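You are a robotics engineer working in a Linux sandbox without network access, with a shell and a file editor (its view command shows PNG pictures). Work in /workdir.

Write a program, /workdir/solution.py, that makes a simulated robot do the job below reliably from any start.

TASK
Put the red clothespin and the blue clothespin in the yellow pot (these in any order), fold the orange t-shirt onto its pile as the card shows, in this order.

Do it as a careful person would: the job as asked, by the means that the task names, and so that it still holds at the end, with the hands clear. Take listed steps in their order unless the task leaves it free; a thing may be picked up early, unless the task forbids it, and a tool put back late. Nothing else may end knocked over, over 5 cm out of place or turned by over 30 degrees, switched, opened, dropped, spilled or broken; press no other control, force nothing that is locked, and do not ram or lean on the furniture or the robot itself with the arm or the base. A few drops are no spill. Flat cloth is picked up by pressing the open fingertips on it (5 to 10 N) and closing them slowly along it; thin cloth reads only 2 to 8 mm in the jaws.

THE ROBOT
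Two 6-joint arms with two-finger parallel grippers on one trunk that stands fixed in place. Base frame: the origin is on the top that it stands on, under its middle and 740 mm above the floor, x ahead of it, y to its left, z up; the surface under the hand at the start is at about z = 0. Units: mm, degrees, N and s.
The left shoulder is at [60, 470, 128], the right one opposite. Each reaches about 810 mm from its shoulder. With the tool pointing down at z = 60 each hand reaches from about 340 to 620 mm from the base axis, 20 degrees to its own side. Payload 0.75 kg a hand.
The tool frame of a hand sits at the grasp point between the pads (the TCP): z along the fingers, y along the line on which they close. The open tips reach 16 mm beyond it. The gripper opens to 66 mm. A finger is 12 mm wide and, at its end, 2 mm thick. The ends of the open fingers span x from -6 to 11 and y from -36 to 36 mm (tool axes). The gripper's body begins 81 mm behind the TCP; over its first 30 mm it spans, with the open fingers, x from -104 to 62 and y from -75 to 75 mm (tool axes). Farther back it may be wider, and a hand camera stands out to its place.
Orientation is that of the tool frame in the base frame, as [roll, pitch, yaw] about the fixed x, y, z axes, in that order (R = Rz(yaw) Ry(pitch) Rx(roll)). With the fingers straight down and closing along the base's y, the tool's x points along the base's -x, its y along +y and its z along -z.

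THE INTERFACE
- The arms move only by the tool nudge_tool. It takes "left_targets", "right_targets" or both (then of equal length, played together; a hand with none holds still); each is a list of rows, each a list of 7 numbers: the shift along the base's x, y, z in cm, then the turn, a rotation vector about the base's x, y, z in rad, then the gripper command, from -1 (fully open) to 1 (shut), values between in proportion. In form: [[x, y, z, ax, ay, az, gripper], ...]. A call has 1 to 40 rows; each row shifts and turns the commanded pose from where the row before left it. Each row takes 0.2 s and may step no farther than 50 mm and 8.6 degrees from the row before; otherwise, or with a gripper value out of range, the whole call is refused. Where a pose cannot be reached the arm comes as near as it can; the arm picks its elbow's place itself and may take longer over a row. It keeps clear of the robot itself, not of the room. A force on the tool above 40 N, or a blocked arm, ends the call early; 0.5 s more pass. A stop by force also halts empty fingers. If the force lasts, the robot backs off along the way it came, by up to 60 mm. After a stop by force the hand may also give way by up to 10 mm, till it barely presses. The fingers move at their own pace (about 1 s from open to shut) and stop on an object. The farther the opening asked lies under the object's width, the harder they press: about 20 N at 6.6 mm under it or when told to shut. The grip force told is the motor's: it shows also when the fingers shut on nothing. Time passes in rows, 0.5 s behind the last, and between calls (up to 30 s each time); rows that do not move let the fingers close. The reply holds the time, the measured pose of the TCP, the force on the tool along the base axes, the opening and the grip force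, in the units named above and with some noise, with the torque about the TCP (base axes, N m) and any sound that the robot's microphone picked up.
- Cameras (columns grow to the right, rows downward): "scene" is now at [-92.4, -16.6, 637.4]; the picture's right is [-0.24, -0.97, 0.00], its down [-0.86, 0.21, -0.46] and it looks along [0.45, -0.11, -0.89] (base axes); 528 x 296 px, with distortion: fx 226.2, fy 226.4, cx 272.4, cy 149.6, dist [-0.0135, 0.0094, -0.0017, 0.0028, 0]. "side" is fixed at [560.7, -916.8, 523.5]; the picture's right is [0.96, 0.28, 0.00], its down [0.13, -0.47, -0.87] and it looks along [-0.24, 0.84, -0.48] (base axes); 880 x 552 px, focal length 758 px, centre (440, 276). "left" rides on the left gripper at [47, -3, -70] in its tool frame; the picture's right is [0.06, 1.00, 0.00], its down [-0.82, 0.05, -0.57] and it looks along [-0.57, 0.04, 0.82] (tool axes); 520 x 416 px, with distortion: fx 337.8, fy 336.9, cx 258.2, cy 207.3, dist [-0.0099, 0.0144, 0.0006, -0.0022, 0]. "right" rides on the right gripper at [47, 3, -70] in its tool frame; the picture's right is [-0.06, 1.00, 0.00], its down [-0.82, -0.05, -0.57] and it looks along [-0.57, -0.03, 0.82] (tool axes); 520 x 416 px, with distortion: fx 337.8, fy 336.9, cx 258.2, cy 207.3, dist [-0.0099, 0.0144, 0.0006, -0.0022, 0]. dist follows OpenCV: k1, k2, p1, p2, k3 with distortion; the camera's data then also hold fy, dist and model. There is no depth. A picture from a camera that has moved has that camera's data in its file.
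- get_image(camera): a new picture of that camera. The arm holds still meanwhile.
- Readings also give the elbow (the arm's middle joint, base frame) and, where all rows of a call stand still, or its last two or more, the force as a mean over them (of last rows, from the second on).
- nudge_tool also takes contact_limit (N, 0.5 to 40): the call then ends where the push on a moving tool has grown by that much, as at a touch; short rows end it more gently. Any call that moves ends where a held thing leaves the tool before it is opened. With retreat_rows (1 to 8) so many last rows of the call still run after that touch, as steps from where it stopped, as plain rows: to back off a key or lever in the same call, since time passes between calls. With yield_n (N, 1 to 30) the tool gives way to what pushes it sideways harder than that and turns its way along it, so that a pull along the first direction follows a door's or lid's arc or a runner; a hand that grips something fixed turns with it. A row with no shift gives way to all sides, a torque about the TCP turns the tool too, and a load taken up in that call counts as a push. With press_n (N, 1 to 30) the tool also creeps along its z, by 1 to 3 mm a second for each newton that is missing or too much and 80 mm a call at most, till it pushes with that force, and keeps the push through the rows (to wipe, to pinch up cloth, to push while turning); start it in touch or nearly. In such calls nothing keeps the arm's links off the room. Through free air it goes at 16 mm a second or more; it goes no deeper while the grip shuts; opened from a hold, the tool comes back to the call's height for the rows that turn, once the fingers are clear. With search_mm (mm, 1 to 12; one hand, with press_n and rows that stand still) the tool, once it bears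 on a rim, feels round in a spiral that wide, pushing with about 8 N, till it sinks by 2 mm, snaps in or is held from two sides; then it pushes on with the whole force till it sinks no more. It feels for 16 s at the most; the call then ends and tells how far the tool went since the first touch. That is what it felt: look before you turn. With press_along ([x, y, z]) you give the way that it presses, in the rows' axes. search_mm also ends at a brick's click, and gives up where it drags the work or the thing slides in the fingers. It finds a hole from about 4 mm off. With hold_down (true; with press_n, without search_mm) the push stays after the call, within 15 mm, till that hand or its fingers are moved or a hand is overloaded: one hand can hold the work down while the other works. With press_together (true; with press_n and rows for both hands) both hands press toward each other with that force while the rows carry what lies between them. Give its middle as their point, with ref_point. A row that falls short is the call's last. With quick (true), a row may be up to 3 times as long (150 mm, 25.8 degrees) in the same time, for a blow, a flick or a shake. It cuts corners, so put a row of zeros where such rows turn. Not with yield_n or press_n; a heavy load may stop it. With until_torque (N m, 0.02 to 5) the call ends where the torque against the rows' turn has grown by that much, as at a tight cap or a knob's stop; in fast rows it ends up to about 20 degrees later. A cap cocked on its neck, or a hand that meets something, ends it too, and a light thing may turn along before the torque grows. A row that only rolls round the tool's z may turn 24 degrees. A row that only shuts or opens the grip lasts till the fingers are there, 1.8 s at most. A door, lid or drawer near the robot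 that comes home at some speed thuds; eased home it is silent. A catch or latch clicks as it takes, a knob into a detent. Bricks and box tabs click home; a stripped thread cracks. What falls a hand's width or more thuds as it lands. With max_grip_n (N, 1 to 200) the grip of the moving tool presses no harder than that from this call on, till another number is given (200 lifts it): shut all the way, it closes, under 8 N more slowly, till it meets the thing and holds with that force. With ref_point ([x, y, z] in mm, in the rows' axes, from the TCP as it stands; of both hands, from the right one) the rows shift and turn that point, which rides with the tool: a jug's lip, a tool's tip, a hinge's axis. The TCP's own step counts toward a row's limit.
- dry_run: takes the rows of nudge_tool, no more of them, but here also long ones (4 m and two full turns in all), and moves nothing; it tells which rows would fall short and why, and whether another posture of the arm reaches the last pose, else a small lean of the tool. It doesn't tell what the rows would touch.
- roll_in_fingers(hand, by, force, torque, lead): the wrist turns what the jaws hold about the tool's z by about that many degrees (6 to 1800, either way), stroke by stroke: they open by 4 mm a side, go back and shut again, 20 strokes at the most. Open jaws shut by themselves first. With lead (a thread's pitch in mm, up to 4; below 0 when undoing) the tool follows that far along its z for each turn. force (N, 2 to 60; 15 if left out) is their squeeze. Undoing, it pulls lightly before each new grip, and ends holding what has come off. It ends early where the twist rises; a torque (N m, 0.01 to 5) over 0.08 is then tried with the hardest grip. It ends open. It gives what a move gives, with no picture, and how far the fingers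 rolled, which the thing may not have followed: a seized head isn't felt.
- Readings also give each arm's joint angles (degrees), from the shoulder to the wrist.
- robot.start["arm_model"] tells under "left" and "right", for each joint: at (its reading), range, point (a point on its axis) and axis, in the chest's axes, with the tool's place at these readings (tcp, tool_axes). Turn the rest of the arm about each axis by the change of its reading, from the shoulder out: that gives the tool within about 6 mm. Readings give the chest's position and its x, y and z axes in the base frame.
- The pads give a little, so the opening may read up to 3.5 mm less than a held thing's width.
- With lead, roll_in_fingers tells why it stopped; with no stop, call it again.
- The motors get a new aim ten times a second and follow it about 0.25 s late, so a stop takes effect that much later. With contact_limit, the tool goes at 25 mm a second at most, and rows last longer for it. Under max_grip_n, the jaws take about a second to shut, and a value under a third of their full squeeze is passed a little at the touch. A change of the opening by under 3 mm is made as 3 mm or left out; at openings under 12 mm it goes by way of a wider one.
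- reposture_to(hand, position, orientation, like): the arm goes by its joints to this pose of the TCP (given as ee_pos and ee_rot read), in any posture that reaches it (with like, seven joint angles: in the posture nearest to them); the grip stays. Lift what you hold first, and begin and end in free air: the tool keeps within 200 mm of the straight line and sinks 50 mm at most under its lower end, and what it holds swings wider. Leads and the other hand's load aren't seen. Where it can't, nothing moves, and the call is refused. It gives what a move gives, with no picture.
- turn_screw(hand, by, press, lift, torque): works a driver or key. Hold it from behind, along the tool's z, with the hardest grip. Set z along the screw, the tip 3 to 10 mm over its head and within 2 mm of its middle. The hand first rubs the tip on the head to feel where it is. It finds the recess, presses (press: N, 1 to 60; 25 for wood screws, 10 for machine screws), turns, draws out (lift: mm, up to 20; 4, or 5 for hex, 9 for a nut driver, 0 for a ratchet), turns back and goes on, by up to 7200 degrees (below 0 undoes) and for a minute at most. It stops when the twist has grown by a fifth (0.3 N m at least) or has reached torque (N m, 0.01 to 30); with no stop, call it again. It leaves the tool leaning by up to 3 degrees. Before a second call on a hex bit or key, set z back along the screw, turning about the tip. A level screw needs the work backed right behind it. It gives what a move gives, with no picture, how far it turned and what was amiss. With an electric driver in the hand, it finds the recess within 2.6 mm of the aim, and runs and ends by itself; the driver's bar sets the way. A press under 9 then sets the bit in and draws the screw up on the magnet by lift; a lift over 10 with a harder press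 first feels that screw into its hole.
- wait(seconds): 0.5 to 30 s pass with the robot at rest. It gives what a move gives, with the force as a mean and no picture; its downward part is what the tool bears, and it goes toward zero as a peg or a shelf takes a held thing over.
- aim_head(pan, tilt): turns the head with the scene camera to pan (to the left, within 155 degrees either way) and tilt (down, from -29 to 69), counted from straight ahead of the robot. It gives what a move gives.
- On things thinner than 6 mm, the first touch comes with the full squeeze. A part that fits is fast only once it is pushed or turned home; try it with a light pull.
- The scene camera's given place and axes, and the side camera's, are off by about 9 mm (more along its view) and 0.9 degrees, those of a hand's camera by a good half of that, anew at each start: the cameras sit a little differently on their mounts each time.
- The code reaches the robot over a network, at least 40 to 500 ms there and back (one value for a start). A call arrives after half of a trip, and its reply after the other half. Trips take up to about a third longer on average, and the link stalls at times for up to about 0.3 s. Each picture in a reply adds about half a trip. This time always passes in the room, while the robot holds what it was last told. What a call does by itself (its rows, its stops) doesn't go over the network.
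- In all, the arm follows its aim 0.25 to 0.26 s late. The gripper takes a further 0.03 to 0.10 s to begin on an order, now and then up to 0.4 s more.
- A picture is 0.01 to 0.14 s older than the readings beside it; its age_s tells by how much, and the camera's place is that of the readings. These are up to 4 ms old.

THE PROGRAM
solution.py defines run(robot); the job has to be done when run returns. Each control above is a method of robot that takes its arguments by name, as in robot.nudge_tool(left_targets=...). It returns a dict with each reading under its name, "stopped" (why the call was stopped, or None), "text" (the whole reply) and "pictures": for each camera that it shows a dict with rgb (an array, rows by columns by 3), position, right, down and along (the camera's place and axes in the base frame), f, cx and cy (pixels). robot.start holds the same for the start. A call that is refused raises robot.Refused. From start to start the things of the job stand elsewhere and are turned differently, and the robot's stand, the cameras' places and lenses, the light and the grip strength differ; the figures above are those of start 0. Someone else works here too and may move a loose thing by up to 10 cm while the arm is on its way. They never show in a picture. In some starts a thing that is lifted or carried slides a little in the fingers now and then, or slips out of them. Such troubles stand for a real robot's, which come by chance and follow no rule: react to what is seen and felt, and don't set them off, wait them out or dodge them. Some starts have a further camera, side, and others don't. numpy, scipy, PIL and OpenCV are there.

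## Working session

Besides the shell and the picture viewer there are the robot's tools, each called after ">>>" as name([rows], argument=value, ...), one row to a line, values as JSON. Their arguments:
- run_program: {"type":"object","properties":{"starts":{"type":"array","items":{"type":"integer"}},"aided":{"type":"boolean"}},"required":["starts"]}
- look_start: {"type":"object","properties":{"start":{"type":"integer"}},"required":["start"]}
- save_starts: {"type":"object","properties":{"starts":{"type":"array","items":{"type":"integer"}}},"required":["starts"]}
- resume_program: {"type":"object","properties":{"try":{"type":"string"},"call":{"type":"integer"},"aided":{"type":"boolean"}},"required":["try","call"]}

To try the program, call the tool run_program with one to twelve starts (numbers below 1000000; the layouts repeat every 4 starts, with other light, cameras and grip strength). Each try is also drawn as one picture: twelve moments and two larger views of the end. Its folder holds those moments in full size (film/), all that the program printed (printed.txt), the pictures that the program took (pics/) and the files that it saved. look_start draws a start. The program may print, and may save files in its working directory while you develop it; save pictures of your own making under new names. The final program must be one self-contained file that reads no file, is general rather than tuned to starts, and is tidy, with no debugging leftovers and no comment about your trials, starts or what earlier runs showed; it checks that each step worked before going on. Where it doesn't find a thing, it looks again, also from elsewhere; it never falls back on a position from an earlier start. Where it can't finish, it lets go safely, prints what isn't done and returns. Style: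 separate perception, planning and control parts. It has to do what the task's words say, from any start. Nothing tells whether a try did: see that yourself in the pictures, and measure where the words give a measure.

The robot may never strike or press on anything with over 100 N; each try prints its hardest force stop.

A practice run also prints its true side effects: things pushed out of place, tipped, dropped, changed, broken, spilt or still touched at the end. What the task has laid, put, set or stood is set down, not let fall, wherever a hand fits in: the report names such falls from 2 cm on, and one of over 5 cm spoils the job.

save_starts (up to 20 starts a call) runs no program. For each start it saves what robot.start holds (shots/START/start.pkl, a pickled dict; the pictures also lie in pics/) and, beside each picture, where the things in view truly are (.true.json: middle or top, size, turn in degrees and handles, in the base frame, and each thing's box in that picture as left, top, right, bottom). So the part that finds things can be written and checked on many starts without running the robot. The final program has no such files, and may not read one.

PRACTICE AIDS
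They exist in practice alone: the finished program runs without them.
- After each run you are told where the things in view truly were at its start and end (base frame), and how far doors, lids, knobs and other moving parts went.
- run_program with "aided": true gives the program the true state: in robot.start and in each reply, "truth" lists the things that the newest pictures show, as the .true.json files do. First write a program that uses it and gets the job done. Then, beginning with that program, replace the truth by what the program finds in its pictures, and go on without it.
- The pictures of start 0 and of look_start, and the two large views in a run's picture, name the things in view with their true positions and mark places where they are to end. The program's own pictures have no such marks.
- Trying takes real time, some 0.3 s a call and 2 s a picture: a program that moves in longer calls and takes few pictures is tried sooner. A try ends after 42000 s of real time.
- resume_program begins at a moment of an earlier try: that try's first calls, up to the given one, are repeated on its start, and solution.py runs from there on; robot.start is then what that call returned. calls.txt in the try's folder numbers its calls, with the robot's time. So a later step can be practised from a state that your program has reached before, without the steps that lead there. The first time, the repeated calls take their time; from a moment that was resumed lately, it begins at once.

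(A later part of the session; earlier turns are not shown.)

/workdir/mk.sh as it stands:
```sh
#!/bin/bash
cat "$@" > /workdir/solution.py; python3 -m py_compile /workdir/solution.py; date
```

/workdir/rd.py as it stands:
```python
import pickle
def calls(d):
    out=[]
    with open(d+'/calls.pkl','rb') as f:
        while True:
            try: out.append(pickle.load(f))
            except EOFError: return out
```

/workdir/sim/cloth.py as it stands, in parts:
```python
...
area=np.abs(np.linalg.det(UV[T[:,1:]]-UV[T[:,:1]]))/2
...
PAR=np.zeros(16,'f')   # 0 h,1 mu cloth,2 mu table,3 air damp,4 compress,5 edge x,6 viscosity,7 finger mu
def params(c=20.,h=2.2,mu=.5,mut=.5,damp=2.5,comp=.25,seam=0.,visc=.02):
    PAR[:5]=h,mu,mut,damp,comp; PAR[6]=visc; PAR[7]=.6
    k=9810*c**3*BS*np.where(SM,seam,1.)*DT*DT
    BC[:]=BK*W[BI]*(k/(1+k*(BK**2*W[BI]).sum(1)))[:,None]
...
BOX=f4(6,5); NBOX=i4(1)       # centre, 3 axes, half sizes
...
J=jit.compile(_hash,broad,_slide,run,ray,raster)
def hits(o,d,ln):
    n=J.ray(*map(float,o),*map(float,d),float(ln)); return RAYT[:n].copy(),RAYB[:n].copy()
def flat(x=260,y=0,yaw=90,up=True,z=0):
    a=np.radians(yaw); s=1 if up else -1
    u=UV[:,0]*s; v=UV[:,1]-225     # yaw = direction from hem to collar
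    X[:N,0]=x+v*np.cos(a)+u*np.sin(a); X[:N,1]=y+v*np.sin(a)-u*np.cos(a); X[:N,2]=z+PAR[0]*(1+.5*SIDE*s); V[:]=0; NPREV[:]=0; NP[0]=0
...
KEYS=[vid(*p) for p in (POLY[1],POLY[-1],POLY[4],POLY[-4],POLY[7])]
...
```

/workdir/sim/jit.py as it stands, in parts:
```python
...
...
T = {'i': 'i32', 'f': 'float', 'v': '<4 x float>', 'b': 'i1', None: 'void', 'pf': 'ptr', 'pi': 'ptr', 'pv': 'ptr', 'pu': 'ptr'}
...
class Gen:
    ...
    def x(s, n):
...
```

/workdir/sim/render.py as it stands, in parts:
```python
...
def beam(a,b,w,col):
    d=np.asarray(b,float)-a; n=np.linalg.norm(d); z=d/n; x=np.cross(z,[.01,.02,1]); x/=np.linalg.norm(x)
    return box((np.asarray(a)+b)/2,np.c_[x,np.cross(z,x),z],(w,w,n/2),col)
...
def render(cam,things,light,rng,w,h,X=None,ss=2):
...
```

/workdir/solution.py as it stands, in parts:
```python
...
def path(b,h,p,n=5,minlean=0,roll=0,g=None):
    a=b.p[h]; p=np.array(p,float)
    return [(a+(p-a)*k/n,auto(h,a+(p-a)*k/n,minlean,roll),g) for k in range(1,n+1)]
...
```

```bash
cd /workdir; python3 - <<'EOF'
import rd,numpy as np
for n,_,name,kw,r,st in rd.calls('runs/005_start3')[4:9]:
    if name=='nudge_tool': print(n,r['right_joint angles'],[v for k,v in r.items() if 'reach' in k])
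for n,_,name,kw,r,st in rd.calls('runs/005_start0')[37:47]:
    if name=='nudge_tool': print(n,r['time_s'],[k for k in kw],len(kw['right_targets']),r['right_ee_pos'],r['right_ft_force'],r['right_finger_gap'],r['stopped'],[l for l in r['text'].split('\n') if not l.startswith(('left_','right_','chest','head','time','left joints','right joints'))])
EOF
cat > src/control.py <<'EOF'
import math
from collections import namedtuple

import cv2
import numpy as np
from scipy.spatial.transform import Rotation

HANDS = ('left', 'right')
SIDE = {'left': 1., 'right': -1.}
OTHER = {'left': 'right', 'right': 'left'}
SHOULDER = {hand: np.array([60., 470. * SIDE[hand], 128.]) for hand in HANDS}
UPPER_ARM, FOREARM, WRIST_TO_TCP = 306., 300., 200.
TIP = 16.           # the fingertips lie this far beyond the TCP
OPENING = 66.
ROW_TIME = 0.2
UP = np.array([0., 0., 1.])

Pose = namedtuple('Pose', 'at turn gap')


def unit(vector):
    vector = np.asarray(vector, float)
    return vector / max(np.linalg.norm(vector), 1e-9)


def heading(vector):
    return math.degrees(math.atan2(vector[1], vector[0]))


def compass(degrees):
    return np.array([math.cos(math.radians(degrees)), math.sin(math.radians(degrees))])


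def wrap(degrees, period=360.):
    return (degrees + period / 2) % period - period / 2


def point(xy, z):
    return np.array([xy[0], xy[1], z], float)


def about(axis, degrees):
    return Rotation.from_rotvec(unit(axis) * math.radians(degrees)).as_matrix()


def orient(yaw=0., lean=0., toward=0.):
    """Fingers down and turned by yaw; then their tips swing by lean toward a compass heading."""
    return about(point(compass(toward - 90), 0), lean) @ about(UP, yaw) @ np.diag([-1., 1., -1.])


def bearing(hand, at):
    return heading(np.asarray(at)[:2] - SHOULDER[hand][:2])


def joints(hand, at, turn):
    """Elbow-up joint angles: base, shoulder, elbow, forearm roll, wrist pitch, tool roll."""
    wrist = at - WRIST_TO_TCP * turn[:, 2] - SHOULDER[hand]
    span = np.linalg.norm(wrist)
    if not 150 < span < UPPER_ARM + FOREARM - 4:
        return None
    line = math.atan2(math.hypot(*wrist[:2]), wrist[2])
    upper = line - math.acos((UPPER_ARM ** 2 + span ** 2 - FOREARM ** 2) / (2 * UPPER_ARM * span))
    fore = line + math.acos((FOREARM ** 2 + span ** 2 - UPPER_ARM ** 2) / (2 * FOREARM * span))
    base = heading(wrist)
    along = point(compass(base) * math.sin(fore), math.cos(fore))
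    across = point(compass(base + 90), 0)
    tool = turn[:, 2]
    pitch_axis = unit(np.cross(along, tool))
    shoulder = math.degrees(upper) - 11.3
    return np.array([base, shoulder, math.degrees(fore) - shoulder,
                     heading((tool @ np.cross(across, along), -tool @ across)),
                     math.degrees(math.acos(np.clip(along @ tool, -1, 1))),
                     heading((pitch_axis @ turn[:, 1], -pitch_axis @ turn[:, 0]))])


def slack(hand, at, turn):
    """Degrees left before a joint's end, a straight elbow or a straight wrist."""
    angles = joints(hand, np.asarray(at, float), turn)
    if angles is None:
        return -90.
    _, shoulder, elbow, roll, pitch, spin = angles
    return min(70 - shoulder, shoulder + 100, elbow - 26, 170 - elbow, 160 - abs(roll),
               pitch - 14, 125 - pitch, 172 - abs(spin))


def upright(hand, at, yaw=0., lean=0., toward=None):
    """The most upright turn of the tool, leaning no less than asked, that reaches a point."""
    toward = bearing(hand, at) if toward is None else toward
    turns = [orient(yaw, tilt, toward) for tilt in np.arange(lean, 120., 2.)]
    for turn in turns:
        if slack(hand, at, turn) > 5:
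            return turn
    return max(turns, key=lambda turn: slack(hand, at, turn))


class Trouble(Exception):
    """A step that did not work."""


class Arms:
    """Both arms and the head; keeps track of the commanded poses."""

    def __init__(self, robot):
        self.robot = robot
        self.reading = robot.start
        self.head = tuple(robot.start['head pan, tilt'])
        self.aim = {}
        for hand in HANDS:
            self.aim[hand] = Pose(self.at(hand), self.turn(hand), OPENING if self.gap(hand) > 55 else 0.)

    def at(self, hand):
        return np.array(self.reading[hand + '_ee_pos'], float)

    def turn(self, hand):
        return Rotation.from_euler('xyz', self.reading[hand + '_ee_rot'], degrees=True).as_matrix()

    def gap(self, hand):
        return self.reading[hand + '_finger_gap']

    def call(self, name, **arguments):
        reply = getattr(self.robot, name)(**arguments)
        if 'left_ee_pos' in reply:
            self.reading = reply
        return reply

    def picture(self, camera):
        return self.call('get_image', camera=camera)['pictures'][camera]

    def face(self, pan, tilt):
        if max(abs(pan - self.head[0]), abs(tilt - self.head[1])) > 1:
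            self.call('aim_head', pan=float(pan), tilt=float(tilt))
            self.head = (pan, tilt)

    def sample(self, ways, speed, spin):
        """Cuts way points into poses one row apart; the hands reach their way points together."""
        last = {hand: self.aim[hand] for hand in ways}
        poses = {hand: [] for hand in ways}
        for index in range(max(map(len, ways.values()))):
            legs, rows = {}, 1
            for hand, way in ways.items():
                goal = way[index] if index < len(way) else (None,) * 3
                goal = Pose(*(old if new is None else new for old, new in zip(last[hand], goal)))
                shift = np.asarray(goal.at, float) - last[hand].at
                twist = Rotation.from_matrix(goal.turn @ last[hand].turn.T).as_rotvec()
                legs[hand] = shift, twist, goal.gap
                rows = max(rows, math.ceil(np.linalg.norm(shift) / (speed * ROW_TIME) - 1e-3),
                           math.ceil(math.degrees(np.linalg.norm(twist)) / (spin * ROW_TIME) - 1e-3))
            for hand, (shift, twist, gap) in legs.items():
                start = last[hand]
                for part in np.arange(1, rows + 1) / rows:
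                    turn = Rotation.from_rotvec(twist * part).as_matrix() @ start.turn
                    poses[hand].append(Pose(start.at + shift * part, turn, gap))
                last[hand] = poses[hand][-1]
        return poses

    def move(self, ways, speed=240., spin=42., **options):
        """Moves along way points (at, turn, gap; None keeps a value). Tells whether all rows ran."""
        if speed > 245 or spin > 42.5:
            options['quick'] = True
        poses = self.sample(ways, speed, spin)
        for first in range(0, len(next(iter(poses.values()))), 40):
            if not self.play({hand: track[first:first + 40] for hand, track in poses.items()}, options):
                return False
        return True

    def play(self, poses, options):
        targets = {}
        for hand, track in poses.items():
            targets[hand + '_targets'] = [
                [*((new.at - old.at) / 10).tolist(),
                 *Rotation.from_matrix(new.turn @ old.turn.T).as_rotvec().tolist(),
                 float(np.clip(1 - 2 * new.gap / OPENING, -1, 1))]
                for old, new in zip([self.aim[hand]] + track, track)]
        reply = self.call('nudge_tool', **targets, **options)
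        whole = not reply['stopped'] and 'out of reach' not in reply['text']
        for hand, track in poses.items():
            self.aim[hand] = track[-1]
            if not whole or 'press_n' in options:
                self.aim[hand] = Pose(self.at(hand), self.turn(hand), track[-1].gap)
        return whole
EOF
cat > sim/robot.py <<'EOF'
"""Stand-in for the robot with my own cloth model."""
import sys,os,math,pickle,time
sys.path[:0]=[os.path.dirname(__file__),'/workdir/src']
import numpy as np, cv2
from scipy.spatial.transform import Rotation as Rot
import cloth as C, render as RD
from control import joints,SHOULDER,orient,about,UP,HANDS,compass,point
FZ=np.array([15,10,5,0,-6,-12,-19,-26,-34,-42,-50,-60.]); FP=np.array([(x,s,z) for s in(-1,1) for x in(-4.5,4.5) for z in FZ]+[(0,s*2,z) for s in (-1,1) for z in FZ[3:]])
LAY=[(480,(298,400,88),(259,-334,101)),(480,(318,414,73),(251,-377,71)),(480,(369,414,82),(251,-357,81)),(430,(334,453,93),(180,-294,83))]
class Hand: pass
class Robot:
    class Refused(Exception): pass
    def __init__(s,seed=0,state='heap',aided=False,out=None,cloth=None,noise=1.):
        s.rng=r=np.random.default_rng(seed); s.t=0; s.out=out; s.n=0; s.aided=aided; s.warn=[]; s.lat=r.uniform(.05,.5); s.film=[]; s.nextf=0; s.noise=noise
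        if out: os.makedirs(out,exist_ok=True); os.system(f'rm -f {out}/*')
        s.edge,s.pile,s.pot=LAY[seed%4]; C.PAR[5]=s.edge; C.params(**(cloth or {})); C.KON[:]=0; C.NP[0]=0; C.ACC[:]=0
        s.pan,s.tilt=r.uniform(-30,5),r.uniform(50,65); s.f=r.uniform(190,255); s.light=(r.uniform(-.5,.5),r.uniform(-.5,.5),1)
        s.err={c:(r.normal(0,4*noise if c=='scene' else 2*noise,3),Rot.from_rotvec(r.normal(0,np.radians(.55 if c=='scene' else .3)*noise,3)).as_matrix()) for c in ('scene',)+HANDS}
        s.h={}
        for k,n in enumerate(HANDS):
            h=s.h[n]=Hand(); h.cp=np.array([300.,430*(1-2*k),300]); h.cR=orient(); h.cg=66.; h.p=h.cp.copy(); h.R=h.cR.copy(); h.g=66.; h.pins=[]; h.tips=[]; h.k=k*128; h.floor=0
            h.dp=r.normal(0,2.5*noise,3); h.dR=Rot.from_rotvec(r.normal(0,np.radians(1.8)*noise,3)).as_matrix(); h.layers=0; h.touch=False; h.stop=0
        C.NBOX[0]=0
        if isinstance(state,str) and state=='heap': s.heap()
        elif isinstance(state,tuple): C.flat(*state)
        else: C.X[:C.N,:3]=state; C.V[:]=0; C.NPREV[:]=0
        C.NBOX[0]=4
        s.setbox(0,(*s.pile[:2],21),about(UP,s.pile[2]),(94,114,21),.7); s.setbox(1,(*s.pot[:2],20),about(UP,s.pot[2]),(55,55,20),.4)
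        s.push(); C.X[C.N:]=C.KT; s.still=0; s.advance(.2)
        s.start=s.reply(); s.start['pictures']={c:s.image(c,False) for c in ('scene',)}
    def heap(s):
        r=s.rng; C.PAR[5]=2000; C.flat(600,0,r.uniform(0,360),r.random()<.5); k=r.integers(C.N); C.PI[0]=k; C.PB[0]=(1,0,0,1); C.NP[0]=1; C.P1[0]=C.X[k]
        for i in range(220):
            C.P0[0]=C.P1[0]
            if i<70: C.P1[0,2]+=8
            elif i>100: C.P1[0,2]-=4; C.P1[0,:2]+=1.5*compass(i*9)
            C.J.run(4)
        C.NP[0]=0; C.J.run(150); C.X[:C.N,:2]+=np.array([s.edge-200,r.uniform(-20,60)])-C.X[:C.N,:2].mean(0); C.PAR[5]=s.edge
    def setbox(s,k,c,R,half,mu):
        C.BOX[k,0]=(*c,mu); C.BOX[k,1:4,:3]=R.T; C.BOX[k,4]=(*half,(np.linalg.norm(half)+3)**2)
    def true(s,h): return h.p+h.dp,h.dR@h.R
    def surface(s,xy):
        q=about(UP,-s.pile[2])[:2,:2]@(xy-np.array(s.pile[:2]))
        return 42. if abs(q[0])<94 and abs(q[1])<114 else (0. if xy[0]<s.edge else -700)
    def tipsw(s,h):
        p,R=s.true(h); return [p+R@[0,k*(h.g/2+1),16] for k in(-1,1)]
    def clearance(s,h):
        out=[]
        for q in s.tipsw(h):
            z=s.surface(q[:2]); t,b=C.hits((q[0],q[1],z+40),(0,0,-1),41); out.append(q[2]-z-(len(t)*C.PAR[0] if not h.pins else 0))
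        return out
    def push(s):
        n=0
        for j,h in enumerate(s.h.values()):
            p,R=s.true(h); L=FP.copy(); L[:,1]=np.sign(FP[:,1])*(h.g/2+1+(abs(FP[:,1])>1)*(16-FP[:,2])*.18)
            C.KT[h.k:h.k+len(L),:3]=p+L@R.T; on=np.ones(len(L),bool)
            if h.tips or h.pins: on=FP[:,2]<(-15 if h.pins else 8)
            C.KON[h.k:h.k+len(L)]=on; s.setbox(2+j,p+R@[-10,0,-121],R,(45,75,40),.3)
            for pins,slide in((h.pins,0),(h.tips,1)):
                for t,b,l,k,z in pins:
                    if n>=C.MAXP: break
                    q=p+R@(l+[0,k*(h.g/2),0])
                    if slide: q[2]=z
                    C.PI[n]=C.T[t]; C.PB[n]=(*b,.8); C.P0[n,:3]=C.X[C.T[t],:3].T@b if not hasattr(h,'prev') else h.prev.get((t,b[0]),C.X[C.T[t],:3].T@b); C.P1[n,:3]=q; n+=1
                    h.__dict__.setdefault('prev',{})[(t,b[0])]=q
        C.NP[0]=n
    def rays(s,h,zs=(14,9,4,-2,-8,-14)):
        p,R=s.true(h); out=[]; most=0
        for x in(-5,0,5):
            for z in zs:
                t,b=C.hits(p+R@[x,-h.g/2-1.5,z],R[:,1],h.g+3); most=max(most,len(t))
                out+=[(tt,bb[:3].astype(float),np.array([x,bb[3]-h.g/2-1.5,z]),0,0) for tt,bb in zip(t,b)]
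        return out,most
    def fingers(s,h,dt):
        if h.cg<h.g-.05 and not h.pins:
            cl=s.clearance(h)
            for k,q,c in zip((-1,1),s.tipsw(h),cl):
                if c<2.5 and h.touch and not any(t[3]==k for t in h.tips):
                    p,R=s.true(h)
                    for x in(-4,4):
                        o=q+R[:,0]*x; z=s.surface(q[:2]); t,b=C.hits((o[0],o[1],z+30),(0,0,-1),31)
                        for tt,bb in zip(t,b):
                            w=C.X[C.T[tt],:3].T@bb[:3]; h.tips.append((tt,bb[:3].astype(float),R.T@(w-p)-[0,k*h.g/2,0],k,w[2]))
            if h.tips:
                p,R=s.true(h); l=(C.X[:C.N,:3]-p)@R; C.ACC[:,2]=np.where((abs(l[:,1])<h.g/2-4)&(abs(l[:,0])<25)&(l[:,2]>0)&(h.g>15),40000,C.ACC[:,2])
            h.g=max(h.cg,h.g-70*dt)
            if h.g<30:
                pins,n=s.rays(h)
                if (n or h.tips) and h.g<=max(n,2)*C.PAR[0]*1.05+2:
                    p,R=s.true(h); h.pins=pins[::max(1,len(pins)//50)]+[(t,b,R.T@(C.X[C.T[t],:3].T@b-p),0,0) for t,b,*_ in h.tips]; h.tips=[]; h.layers=max(n,2); h.prev={}
        elif h.cg>h.g+.05:
            h.g=min(h.cg,h.g+70*dt); h.pins=[]; h.tips=[]; h.prev={}
    def advance(s,T,press=()):
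        dt=.02
        for _ in range(int(round(T/dt))):
            C.ACC[:]=0; busy=False
            for n,h in s.h.items():
                a=1-math.exp(-dt/.15); old=h.p.copy(); g=h.g
                if n in press:
                    c=min(s.clearance(h))
                    if c>0 and h.cg>=h.g-.05: h.cp=h.cp+h.cR[:,2]*16*dt
                h.p=h.p+(h.cp-h.p)*a; h.R=Rot.from_rotvec(Rot.from_matrix(h.cR@h.R.T).as_rotvec()*a).as_matrix()@h.R
                if h.p[2]<110:
                    c=min(s.clearance(h)) if not h.tips else min(q[2]-s.surface(q[:2]) for q in s.tipsw(h))-2*C.PAR[0]
                    h.touch=c<.8 or bool(h.tips)
                    if c<0: h.p[2]-=c
                    if h.p[2]-h.cp[2]>25: s.warning(n+' presses hard')
                else: h.touch=False
                s.fingers(h,dt); busy|=np.linalg.norm(C.X[:C.N,:3]-h.p,axis=1).min()<130
            s.push(); s.t+=dt
            s.still=0 if busy or np.abs(C.V[:C.N]).max()>15 else s.still+1
            if s.still<15: C.J.run(4)
            else: C.X[C.N:]=C.KT
            if s.out and s.t>=s.nextf and s.film is not None: s.film.append((s.t,C.X[:C.N,:3].copy(),s.things())); s.nextf=s.t+.49
    def warning(s,w):
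        if not s.warn or s.warn[-1][1]!=w: s.warn.append((round(s.t,1),w))
    def nudge_tool(s,left_targets=None,right_targets=None,quick=False,press_n=None,contact_limit=None,**kw):
        rows={n:r for n,r in zip(HANDS,(left_targets,right_targets)) if r is not None}; L={len(r) for r in rows.values()}; assert len(L)==1 and max(L)<=40
        s.advance(s.lat/2); pr=tuple(rows) if press_n else (); text=''; stopped=None
        for i in range(max(L)):
            for n,r in rows.items():
                q=np.array(r[i]); k=3 if quick else 1; h=s.h[n]
                if np.linalg.norm(q[:3])>5*k or np.linalg.norm(q[3:6])>.1501*k or abs(q[6])>1: raise s.Refused(str(q))
                j=joints(n,h.cp+q[:3]*10,Rot.from_rotvec(q[3:6]).as_matrix()@h.cR)
                if j is None or j[1]>70 or j[1]<-104 or j[2]>178 or j[4]>126 or j[4]<9 or abs(j[3])>175 or abs(j[5])>175: s.warning(f'{n} joint limit {None if j is None else j.round()} at {h.cp.round()}'[:16] if s.warn and s.t-s.warn[-1][0]<1 else f'{n} joint limit {None if j is None else j.round()} at {h.cp.round()}')
                h.cg=(1-q[6])*33
            for k in range(2):
                for n,r in rows.items(): h=s.h[n]; h.cp=h.cp+np.array(r[i][:3])*5; h.cR=Rot.from_rotvec(np.array(r[i][3:6])/2).as_matrix()@h.cR
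                s.advance(.1,pr)
            if all(not np.any(np.abs(r[i][:6])>1e-9) for r in rows.values()):
                for k in range(16):
                    if all(s.h[n].pins or abs(s.h[n].g-s.h[n].cg)<.1 for n in rows): break
                    s.advance(.1,pr)
            s.collide()
        s.advance(.5,pr); s.advance(s.lat/2); s.n+=1
        for n in pr: s.h[n].cp=s.h[n].p.copy()
        return s.reply()
    def collide(s):
        B=[]
        for n,h in s.h.items():
            pts=h.p+np.array([(x,y,z) for x in(-104,-20,62) for y in(-75,0,75) for z in(-81,-111)]+[(0,0,z) for z in(0,-40,-150,-200)])@h.R.T; B.append(pts)
            if any(q[2]<s.surface(q[:2]) for q in pts): s.warning(n+' body hits table')
            e=s.elbow(n); w=h.p-200*h.R[:,2]; q=np.vstack([pts,e+(w-e)*np.linspace(0,1,8)[:,None]])
            if (np.hypot(q[:,0]+q[:,2]*.2,q[:,1])<np.where(q[:,2]<90,50,30)).any(): s.warning(n+' hits post')
        if np.linalg.norm(B[0][:,None]-B[1],axis=2).min()<35: s.warning('hands collide')
    def elbow(s,n):
        h=s.h[n]; j=joints(n,h.p,h.R)
        if j is None: return (SHOULDER[n]+h.p-200*h.R[:,2])/2
        a=math.radians(j[1]+11.3); return SHOULDER[n]+306*point(compass(j[0])*math.sin(a),math.cos(a))
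    def wait(s,seconds): s.advance(seconds+s.lat); s.n+=1; return s.reply()
    def aim_head(s,pan,tilt): s.pan,s.tilt=pan,tilt; s.advance(1.2); s.n+=1; return s.reply()
    def truth(s):
        X=C.X[:C.N,:3]; return [dict(name='orange t-shirt',centre=X.mean(0).round().tolist(),own_corners=X[C.KEYS[:4]].round().tolist(),neck=X[C.KEYS[4]].round().tolist(),top_z=float(X[:,2].max().round()),lies_open=round(cover(X),2))]
    def reply(s):
        r={'time_s':round(s.t,1),'stopped':None,'text':'','head pan, tilt':[s.pan,s.tilt],'pictures':{}}
        for n,h in s.h.items():
            r[n+'_ee_pos']=h.p.round(1).tolist(); r[n+'_ee_rot']=Rot.from_matrix(h.R).as_euler('xyz',degrees=True).tolist(); r[n+'_finger_gap']=.9*h.layers if h.pins else round(h.g,1); r[n+'_ft_force']=[0,0,0]
        if s.aided: r['truth']=s.truth()
        return r
    def things(s):
        K=(.2,.2,.2); o=[RD.box((s.edge-400,0,-15),np.eye(3),(400,600,15),(.85,.86,.87)),RD.box((*s.pile[:2],31),about(UP,s.pile[2]),(94,114,10),(.6,.8,.62)),RD.box((s.pile[0]-10,s.pile[1],10),about(UP,s.pile[2]-3),(94,114,10),(.25,.42,.6)),
          RD.box((*s.pot[:2],20),about(UP,s.pot[2]),(55,55,20),(.95,.78,.15)),RD.beam((0,0,0),(-8,0,70),38,(.4,.4,.45)),RD.beam((0,0,0),(-110,0,520),16,(.3,.3,.4))]
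        for n,h in s.h.items():
            p,R=s.true(h); e=s.elbow(n); w=p-200*R[:,2]
            o+=[RD.beam(SHOULDER[n]*[1,1,0],SHOULDER[n],70,K),RD.beam(SHOULDER[n],e,22,K),RD.beam(e,w,22,K),RD.box(p+R@[-8,0,-96],R,(30,75,15),K),RD.box(p+R@[-8,0,-150],R,(30,30,50),K)]
            for k in(-1,1):
                v,f,c=RD.box((0,0,0),np.eye(3),(1,1,1),K); v=np.array([(a*(6 if z>0 else 14),k*(h.g/2+(b>0)*(2 if z>0 else 25)),16 if z>0 else -81) for a,b,z in v]); o.append((p+v@R.T,f,c))
        return o
    def camera(s,c):
        if c=='scene':
            R=Rot.from_euler('ZY',[s.pan,s.tilt],degrees=True).as_matrix(); p=np.array([-160,0,716.9])+R@[102.7,0,25]; A=np.c_[-R[:,1],-R[:,2],R[:,0]]; k=dict(f=s.f,cx=266.,cy=149.); size=(528,296); tp,tA=p,A
        else:
            h=s.h[c]; g=1 if c=='left' else -1; A0=np.array([[.06*g,1,0],[-.82,.05*g,-.57],[-.57,.035*g,.82]]).T; u,_,vt=np.linalg.svd(A0); A0=u@vt; o=np.array([47,-3*g,-70.])
            p=h.p+h.R@o; A=h.R@A0; tp,tR=s.true(h); tp=tp+tR@o; tA=tR@A0; k=dict(f=337.8,cx=258.2,cy=207.3); size=(520,416)
        mk=lambda p,A: dict(position=p,right=A[:,0],down=A[:,1],along=A[:,2],fy=k['f'],dist=np.zeros(5),age_s=.04,**k)
        return mk(p,A),mk(tp+s.err[c][0],s.err[c][1]@tA),size
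    def image(s,c,save=True):
        cam,true,size=s.camera(c); cam['rgb']=RD.render(true,s.things(),s.light,s.rng,*size,ss=2 if c=='scene' else 1)
        if s.out and save: cv2.imwrite(f'{s.out}/{s.n:03d}_{c}.png',cam['rgb'][...,::-1])
        return cam
    def get_image(s,camera):
        s.advance(s.lat*1.5); s.n+=1; r={'stopped':None,'text':'taken','pictures':{camera:s.image(camera)} if camera!='side' else {'side':None}}
        if s.aided: r['truth']=s.truth()
        return r
    def movie(s,path,t0=0,t1=1e9,n=24,cols=6,eye=(950,-520,620),at=(280,0,170),size=(320,280),f=400):
        fr=[x for x in s.film if t0<=x[0]<=t1]; fr=[fr[int(i)] for i in np.linspace(0,len(fr)-1,n)]
        z=np.array(at,float)-eye; z/=np.linalg.norm(z); x=np.cross(z,UP); x/=np.linalg.norm(x); cam=dict(position=np.array(eye,float),right=x,down=np.cross(z,x),along=z,f=f,cx=size[0]/2,cy=size[1]/2); ims=[]
        for t,X,th in fr:
            im=RD.render(cam,th,s.light,s.rng,*size,X=X)[...,::-1].copy(); cv2.putText(im,'%.1f'%t,(3,14),0,.5,(0,255,255),1); ims.append(im)
        cv2.imwrite(path,np.vstack([np.hstack(ims[i:i+cols]) for i in range(0,n,cols)]))
def cover(X):
    m=np.zeros((400,400),np.uint8); P=((X[:,:2]-X[:,:2].mean(0))/2+200).round().astype('i4')
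    for t in P[C.T]: cv2.fillConvexPoly(m,t,1)
    return float(m.sum()*4/(C.area[C.PANEL==0].sum()*1.014))
EOF
cat > src/dev.py <<'EOF'

# ---- development logging
import time as _time, pickle as _pickle, os as _os
_T0=_time.time(); _N=[0]; TRUTH={}
def log(*a):
    with open('log.txt','a') as f: print(*a,file=f)
_call=Arms.call
def _logged(self,name,**kw):
    r=_call(self,name,**kw); _N[0]+=1
    with open('calls.pkl','ab') as f: _pickle.dump((_N[0],_time.time()-_T0,name,kw,{k:v for k,v in r.items() if k!='pictures'},{h:tuple(p) for h,p in self.aim.items()}),f)
    for t in r.get('truth') or []: TRUTH[t['name']]=t
    if r.get('stopped') or 'out of reach' in r['text']: log('  !! #%d'%_N[0],r.get('stopped'),[(k[:5],v) for k,v in r.items() if 'reach' in k])
    return r
Arms.call=_logged
def show(a,tag):
    o='%s #%d t=%.1f real=%.0f'%(tag,_N[0],a.reading['time_s'],_time.time()-_T0)
    for h in HANDS: o+=' | %s %s e%s F%s g%.1f'%(h[0],a.at(h).round().astype(int),(a.at(h)-a.aim[h].at).round().astype(int),np.round(a.reading[h+'_ft_force']).astype(int),a.gap(h))
    log(o)
EOF
cat > exp/e3.py <<'EOF'

def look(a,*cams):
    for c in cams: a.picture(c)
    t=TRUTH['orange t-shirt']; log('   truth',np.array(t['own_corners']+[t['neck']]).astype(int).tolist(),t['lies_open'],t['top_z']); return np.array(t['own_corners'])
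def level(h,lean=90,roll=0):
    t=-90*SIDE[h]; R=orient(t,lean,t); return about(R[:,2],roll)@R
def park(h): return (np.array([210,430*SIDE[h],300]),orient(-20*SIDE[h]),66)
def air(a,h,idx,up=12):
    oc=look(a,'scene'); P=oc[idx]; R=level(h,85); s=SIDE[h]
    a.move({h:[((P[0],s*max(s*P[1]+150,190),P[2]+up),R,66)]},spin=60); show(a,'pre')
    P=look(a,h,'scene')[idx]; e=a.at(h)-a.aim[h].at
    a.move({h:[(P+[0,0,up]+R[:,2]*8-e*[1,0,1],R,66),(None,None,0)]}); show(a,'air'); a.picture(h)
    return a.gap(h)>.5
def hang(a,h):
    o=OTHER[h]; s=SIDE[o]
    a.move({o:[(None,None,66),(a.aim[o].at+[0,s*150,0],None,None),((260,s*250,330),level(o,70),None)],h:[(None,)*3,(None,)*3,((310,-s*20,560),level(h,90),None),(None,)*3,(None,)*3]}); show(a,'hang')
def lay(a,half,x0,x1,L):
    P=lambda h,x,z,l: ((x,SIDE[h]*half,z),upright(h,(x,SIDE[h]*half,z),-90*SIDE[h],l,-75*SIDE[h]),None)
    a.move({h:[P(h,330,L+10,75),P(h,x0,L,75)] for h in HANDS},speed=200); show(a,'spread')
    a.face(0,38); look(a,'scene','side')
    a.move({h:[P(h,x0+(x1-x0)*s,30+(L-30)*(1-s)**1.25,75-40*s) for s in np.arange(1,7)/6] for h in HANDS},speed=200); show(a,'laid')
    a.face(0,58)
    a.move({h:[(None,None,30),(a.aim[h].at+[0,SIDE[h]*50,70],None,66),park(h)] for h in HANDS}); show(a,'free')
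    return look(a,'scene','side')
def survey(a):
    for h in HANDS:
        for p in ((170,SIDE[h]*130,300),(330,SIDE[h]*90,200)):
            a.move({h:[(p,upright(h,p),66)]},speed=400); a.picture(h)
        a.move({h:[park(h)]},speed=400)
def pinch(a,pts,yaw,g0,f=7):
    a.move({h:[(point(p,z),upright(h,point(p,z),yaw[h]),g0) for z in (90,30)] for h,p in pts.items()}); show(a,'over')
    a.move({h:[(None,None,g0)]*4 for h in pts},press_n=f); show(a,'pressed')
    for h in pts: a.picture(h)
    a.move({h:[(None,None,g0*(1-k/4)) for k in range(1,5)] for h in pts},press_n=f); show(a,'pinched')
    for h in pts: a.picture(h)
def run(robot):
    a=Arms(robot); k=getattr(robot,'start')['left_ee_pos'][0]*10; k=int(k)
    a.face(0,38); look(a,'scene')
    c=np.array(TRUTH['orange t-shirt']['centre'][:2]); c=c+[0,10]; R=upright('left',point(c,170),-70)
    a.move({'left':[(point(c,170),R,66),(point(c,55),upright('left',point(c,55),-70),66),(None,None,0)],'right':[((260,-300,330),level('right',50),66)]}); show(a,'grip')
    a.move({'left':[((300,60,330),level('left',60),0),((310,20,560),level('left'),0)]}); show(a,'lift')
    h='left'
    for it in range(6):
        oc=look(a,'scene'); top=a.at(h); d=np.linalg.norm(oc-top,axis=1); o=OTHER[h]
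        held=int(d.argmin()); adj=[(1,2),(0,3),(0,),(1,)][held]
        if d[held]<60 and all(top[2]-oc[j,2]>200 for j in adj):
            j=max(adj,key=lambda j: SIDE[o]*oc[j,1]+(25 if j<2 else 0))
            if air(a,o,j): break
        elif air(a,o,int(np.argmin(np.maximum(oc[:,2],130)+[0,0,30,30]))): hang(a,o); h=o; continue
        a.move({o:[(a.aim[o].at+[0,SIDE[o]*150,0],None,66)]})
    W=np.linalg.norm(a.at('left')-a.at('right')); log('W',W)
    oc=lay(a,float(np.clip(W,240,330))/2,470,90,440)
    survey(a)
    best=None
    for i,j in ((2,3),(0,1),(0,2),(1,3)):
        p,q=sorted((oc[i],oc[j]),key=lambda v:-v[1])
        if max(p[0],q[0])<470 and p[1]-q[1]>200 and p[1]>0>q[1] and (best is None or p[0]+q[0]>best[0][0]+best[1][0]): best=p,q
    if best is None: return
    c=np.array(TRUTH['orange t-shirt']['centre'])
    pts={h:(p+unit(c-p)*32)[:2] for h,p in zip(HANDS,best)}
    pinch(a,pts,{h:-90*SIDE[h] for h in HANDS},(50,36,24)[k%3])
    W=np.linalg.norm(a.at('left')-a.at('right')); log('W',W,k%3)
    a.move({h:[((330,a.at(h)[1],250),level(h,45),0)] for h in HANDS}); show(a,'up')
    lay(a,W/2+8,470,90,420); survey(a)
EOF
cat > loc.py <<'EOF'
import sys,os,time,importlib.util
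os.environ['OMP_NUM_THREADS']=os.environ['OPENBLAS_NUM_THREADS']='1'
sys.path.insert(0,'/workdir/sim')
import robot as RB, cloth as C, numpy as np, cv2
def load(path='/workdir/solution.py'):
    sp=importlib.util.spec_from_file_location('sol',path); m=importlib.util.module_from_spec(sp); sp.loader.exec_module(m); return m
def play(seed,path='/workdir/solution.py',fn='run',**kw):
    out=f'/workdir/loc/{seed}'; r=RB.Robot(seed,out=out,**kw); os.chdir(out); t=time.time(); m=load(path)
    try: getattr(m,fn)(r)
    finally: os.chdir('/workdir')
    print(seed,'sim %.0f real %.0f'%(r.t,time.time()-t),r.warn[:8]); return r
if __name__=='__main__':
    for s in sys.argv[1:]: play(int(s),aided=True).movie(f'/workdir/tmp/m{s}.png')
EOF
./mk.sh src/control.py src/dev.py exp/e3.py; python3 loc.py 0 2 & python3 loc.py 1 3; wait; cut -c1-150 loc/0/log.txt | head -40
```

```text
5 [59.7, -36.7, 0.0, 137.1, -47.2, 3.6, 52.6] ["row 12 (row 12: the arm can't take that pose from this posture; short by 8.0 mm and 3.0 degrees)"]
8 [61.2, -11.8, 0.0, 121.9, -149.2, 7.0, 155.2] []
38 47.1 ['right_targets'] 10 [299.7, -161.1, 543.2] [-0.6, 0.0, -5.1] 65.9 None []
39 48.1 ['left_targets', 'right_targets'] 13 [321.7, -177.9, 465.5] [3.8, 5.0, 7.9] 65.9 None ['left hand out of reach, approached as far as the arm can: row 2 (row 2: joint 4, 6 at its end (1 is at the shoulder); short by 20.0 mm and 4.0 degrees)']
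40 49.8 ['left_targets', 'right_targets', 'press_n'] 5 [326.5, -172.7, 459.7] [0.2, -0.6, 3.3] 65.9 None []
43 52.7 ['left_targets', 'right_targets', 'press_n'] 5 [333.0, -161.9, 449.0] [0.5, 0.0, 4.4] 0.0 None []
46 54.1 ['left_targets', 'right_targets'] 6 [334.0, -161.5, 438.7] [-5.0, -5.9, -9.0] 0.0 None ['left hand out of reach, approached as far as the arm can: row 2 (row 2: joint 4, 6 at its end (1 is at the shoulder); short by 10.0 mm and 8.0 degrees)']
47 54.9 ['left_targets', 'right_targets'] 8 [350.7, -155.3, 437.7] [-6.0, -4.9, -9.2] 0.0 None ['left hand out of reach, approached as far as the arm can: row 1 (row 1: joint 4, 6 at its end (1 is at the shoulder); short by 7.0 mm and 3.0 degrees)']
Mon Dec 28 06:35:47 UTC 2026
0 sim 90 real 25 [(4.9, 'left presses hard'), (12.5, 'right presses hard'), (12.9, 'right body hits table'), (70.8, 'left joint limit [-71. -16. 157. 167.  14. 175.] at [174. 165.  94.]'), (70.8, 'right joint limi')]
2 sim 56 real 16 [(4.5, 'left presses hard'), (39.5, 'left joint limit [-71. -16. 157. 167.  14. 175.] at [174. 164.  94.]'), (39.5, 'right joint limi')]
1 sim 67 real 19 [(4.8, 'left presses hard'), (48.6, 'left joint limit [ -70.  -11.  145.  120.    5. -139.] at [196. 120. 114.]'), (48.6, 'right joint limi'), (48.8, 'left joint limit'), (48.8, 'right joint limi'), (49.0, 'left joint limit'), (49.0, 'right joint limi')]
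3 sim 104 real 28 [(4.4, 'left presses hard'), (58.8, 'left joint limit [-71. -16. 157. 167.  14. 175.] at [174. 165.  94.]'), (58.8, 'right joint limi'), (75.8, 'right hits post'), (75.8, 'left presses hard'), (75.8, 'right presses hard'), (75.9, 'left presses hard'), (75.9, 'right presses hard')]
   truth [[367, 69, 1], [227, 161, 1], [206, -99, 1], [286, 163, 1], [328, 5, 4]] 0.34 63.0
grip #3 t=6.7 real=2 | l [280  19  55] e[0 0 0] F[0 0 0] g0.0 | r [ 260 -300  330] e[0 0 0] F[0 0 0] g66.0
lift #4 t=10.1 real=3 | l [310  20 560] e[0 0 0] F[0 0 0] g0.0 | r [ 260 -300  330] e[0 0 0] F[0 0 0] g66.0
   truth [[373, 67, 2], [215, 170, 1], [206, -100, 1], [289, 163, 1], [329, 6, 4]] 0.35 63.0
   truth [[373, 67, 2], [215, 170, 1], [206, -100, 1], [289, 163, 1], [329, 5, 4]] 0.35 63.0
pre #7 t=13.6 real=4 | l [310  20 560] e[0 0 0] F[0 0 0] g0.0 | r [ 373 -190   14] e[0 0 0] F[0 0 0] g66.0
   truth [[373, 67, 2], [215, 170, 1], [206, -100, 1], [289, 163, 1], [329, 5, 4]] 0.35 63.0
air #10 t=17.5 real=5 | l [310  20 560] e[0 0 0] F[0 0 0] g0.0 | r [373  75  13] e[0 0 0] F[0 0 0] g1.8
hang #12 t=23.4 real=7 | l [260 250 330] e[0 0 0] F[0 0 0] g66.0 | r [310 -20 560] e[0 0 0] F[0 0 0] g1.8
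   truth [[400, 22, 518], [352, 11, 275], [351, 13, 299], [206, -26, 139], [316, -95, 208]] 0.14 562.0
   truth [[400, 21, 519], [355, 11, 276], [355, 13, 299], [213, -20, 137], [318, -98, 208]] 0.14 562.0
pre #15 t=26.2 real=7 | l [213 190 149] e[0 0 0] F[0 0 0] g66.0 | r [310 -20 560] e[0 0 0] F[0 0 0] g1.8
   truth [[400, 20, 517], [351, 12, 276], [351, 14, 299], [217, -5, 136], [308, -108, 210]] 0.13 563.0
air #18 t=30.0 real=8 | l [217 -13 147] e[0 0 0] F[0 0 0] g0.0 | r [310 -20 560] e[0 0 0] F[0 0 0] g1.8
   truth [[399, 19, 516], [345, 16, 275], [346, 18, 298], [235, 23, 134], [290, -124, 215]] 0.13 563.0
   truth [[400, 19, 516], [347, 17, 275], [348, 19, 299], [238, 24, 133], [295, -123, 215]] 0.13 563.0
pre #23 t=34.4 real=10 | l [238 190 145] e[0 0 0] F[0 0 0] g66.0 | r [310 -20 560] e[0 0 0] F[0 0 0] g1.8
   truth [[399, 19, 516], [346, 17, 275], [347, 19, 298], [236, 24, 133], [293, -123, 215]] 0.13 563.0
air #26 t=38.0 real=11 | l [236  16 144] e[0 0 0] F[0 0 0] g0.0 | r [310 -20 560] e[0 0 0] F[0 0 0] g1.8
   truth [[400, 19, 516], [347, 16, 275], [348, 18, 299], [233, 17, 134], [293, -120, 214]] 0.13 563.0
   truth [[400, 19, 516], [347, 16, 275], [347, 18, 299], [233, 18, 134], [294, -120, 214]] 0.13 563.0
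pre #31 t=42.1 real=12 | l [233 190 146] e[0 0 0] F[0 0 0] g66.0 | r [310 -20 560] e[0 0 0] F[0 0 0] g1.8
   truth [[400, 19, 516], [347, 16, 275], [347, 18, 298], [233, 18, 134], [294, -120, 214]] 0.13 563.0
air #34 t=45.8 real=13 | l [233  10 145] e[0 0 0] F[0 0 0] g0.0 | r [310 -20 560] e[0 0 0] F[0 0 0] g1.8
   truth [[400, 19, 516], [347, 16, 275], [348, 18, 298], [232, 15, 134], [295, -119, 213]] 0.13 563.0
   truth [[400, 19, 517], [347, 16, 275], [348, 18, 299], [232, 15, 134], [296, -118, 213]] 0.13 563.0
pre #39 t=49.9 real=14 | l [232 190 146] e[0 0 0] F[0 0 0] g66.0 | r [310 -20 560] e[0 0 0] F[0 0 0] g1.8
   truth [[400, 19, 517], [347, 16, 275], [348, 18, 299], [232, 15, 134], [296, -119, 213]] 0.13 563.0
air #42 t=53.5 real=15 | l [232   7 145] e[0 0 0] F[0 0 0] g0.0 | r [310 -20 560] e[0 0 0] F[0 0 0] g1.8
   truth [[400, 19, 516], [347, 16, 275], [347, 18, 299], [232, 14, 134], [295, -119, 213]] 0.13 563.0
   truth [[400, 19, 516], [346, 16, 275], [347, 18, 299], [231, 14, 134], [296, -119, 213]] 0.13 563.0
pre #47 t=57.7 real=16 | l [231 190 146] e[0 0 0] F[0 0 0] g66.0 | r [310 -20 560] e[0 0 0] F[0 0 0] g1.8
   truth [[400, 19, 516], [347, 16, 275], [348, 18, 299], [231, 14, 134], [296, -118, 213]] 0.13 563.0
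air #50 t=61.3 real=17 | l [231   6 145] e[0 0 0] F[0 0 0] g0.0 | r [310 -20 560] e[0 0 0] F[0 0 0] g1.8
W 457.29938771006465
spread #53 t=66.8 real=19 | l [470 165 440] e[0 0 0] F[0 0 0] g66.0 | r [ 470 -165  440] e[0 0 0] F[0 0 0] g1.8
   truth [[568, -135, 394], [504, -133, 150], [504, -130, 174], [400, -121, 13], [470, -288, 101]] 0.13 440.0
laid #56 t=72.0 real=20 | l [ 90 165  30] e[0 0 0] F[0 0 0] g66.0 | r [  90 -165   30] e[0 0 0] F[0 0 0] g1.8
free #58 t=77.1 real=22 | l [210 430 300] e[0 0 0] F[0 0 0] g66.0 | r [ 210 -430  300] e[0 0 0] F[0 0 0] g66.0
   truth [[159, -95, 3], [320, -95, 46], [301, -93, 35], [437, -58, 1], [411, -295, 7]] 0.47 61.0/workdir/solution.py:121: UserWarning: Gimbal lock detected. Setting third angle to zero since it is not possible to uniquely determine all angles.
  reply = getattr(self.robot, name)(**arguments)
/workdir/solution.py:121: UserWarning: Gimbal lock detected. Setting third angle to zero since it is not possible to uniquely determine all angles.
  reply = getattr(self.robot, name)(**arguments)
/workdir/solution.py:121: UserWarning: Gimbal lock detected. Setting third angle to zero since it is not possible to uniquely determine all angles.
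  reply = getattr(self.robot, name)(**arguments)
/workdir/solution.py:121: UserWarning: Gimbal lock detected. Setting third angle to zero since it is not possible to uniquely determine all angles.
  reply = getattr(self.robot, name)(**arguments)
```

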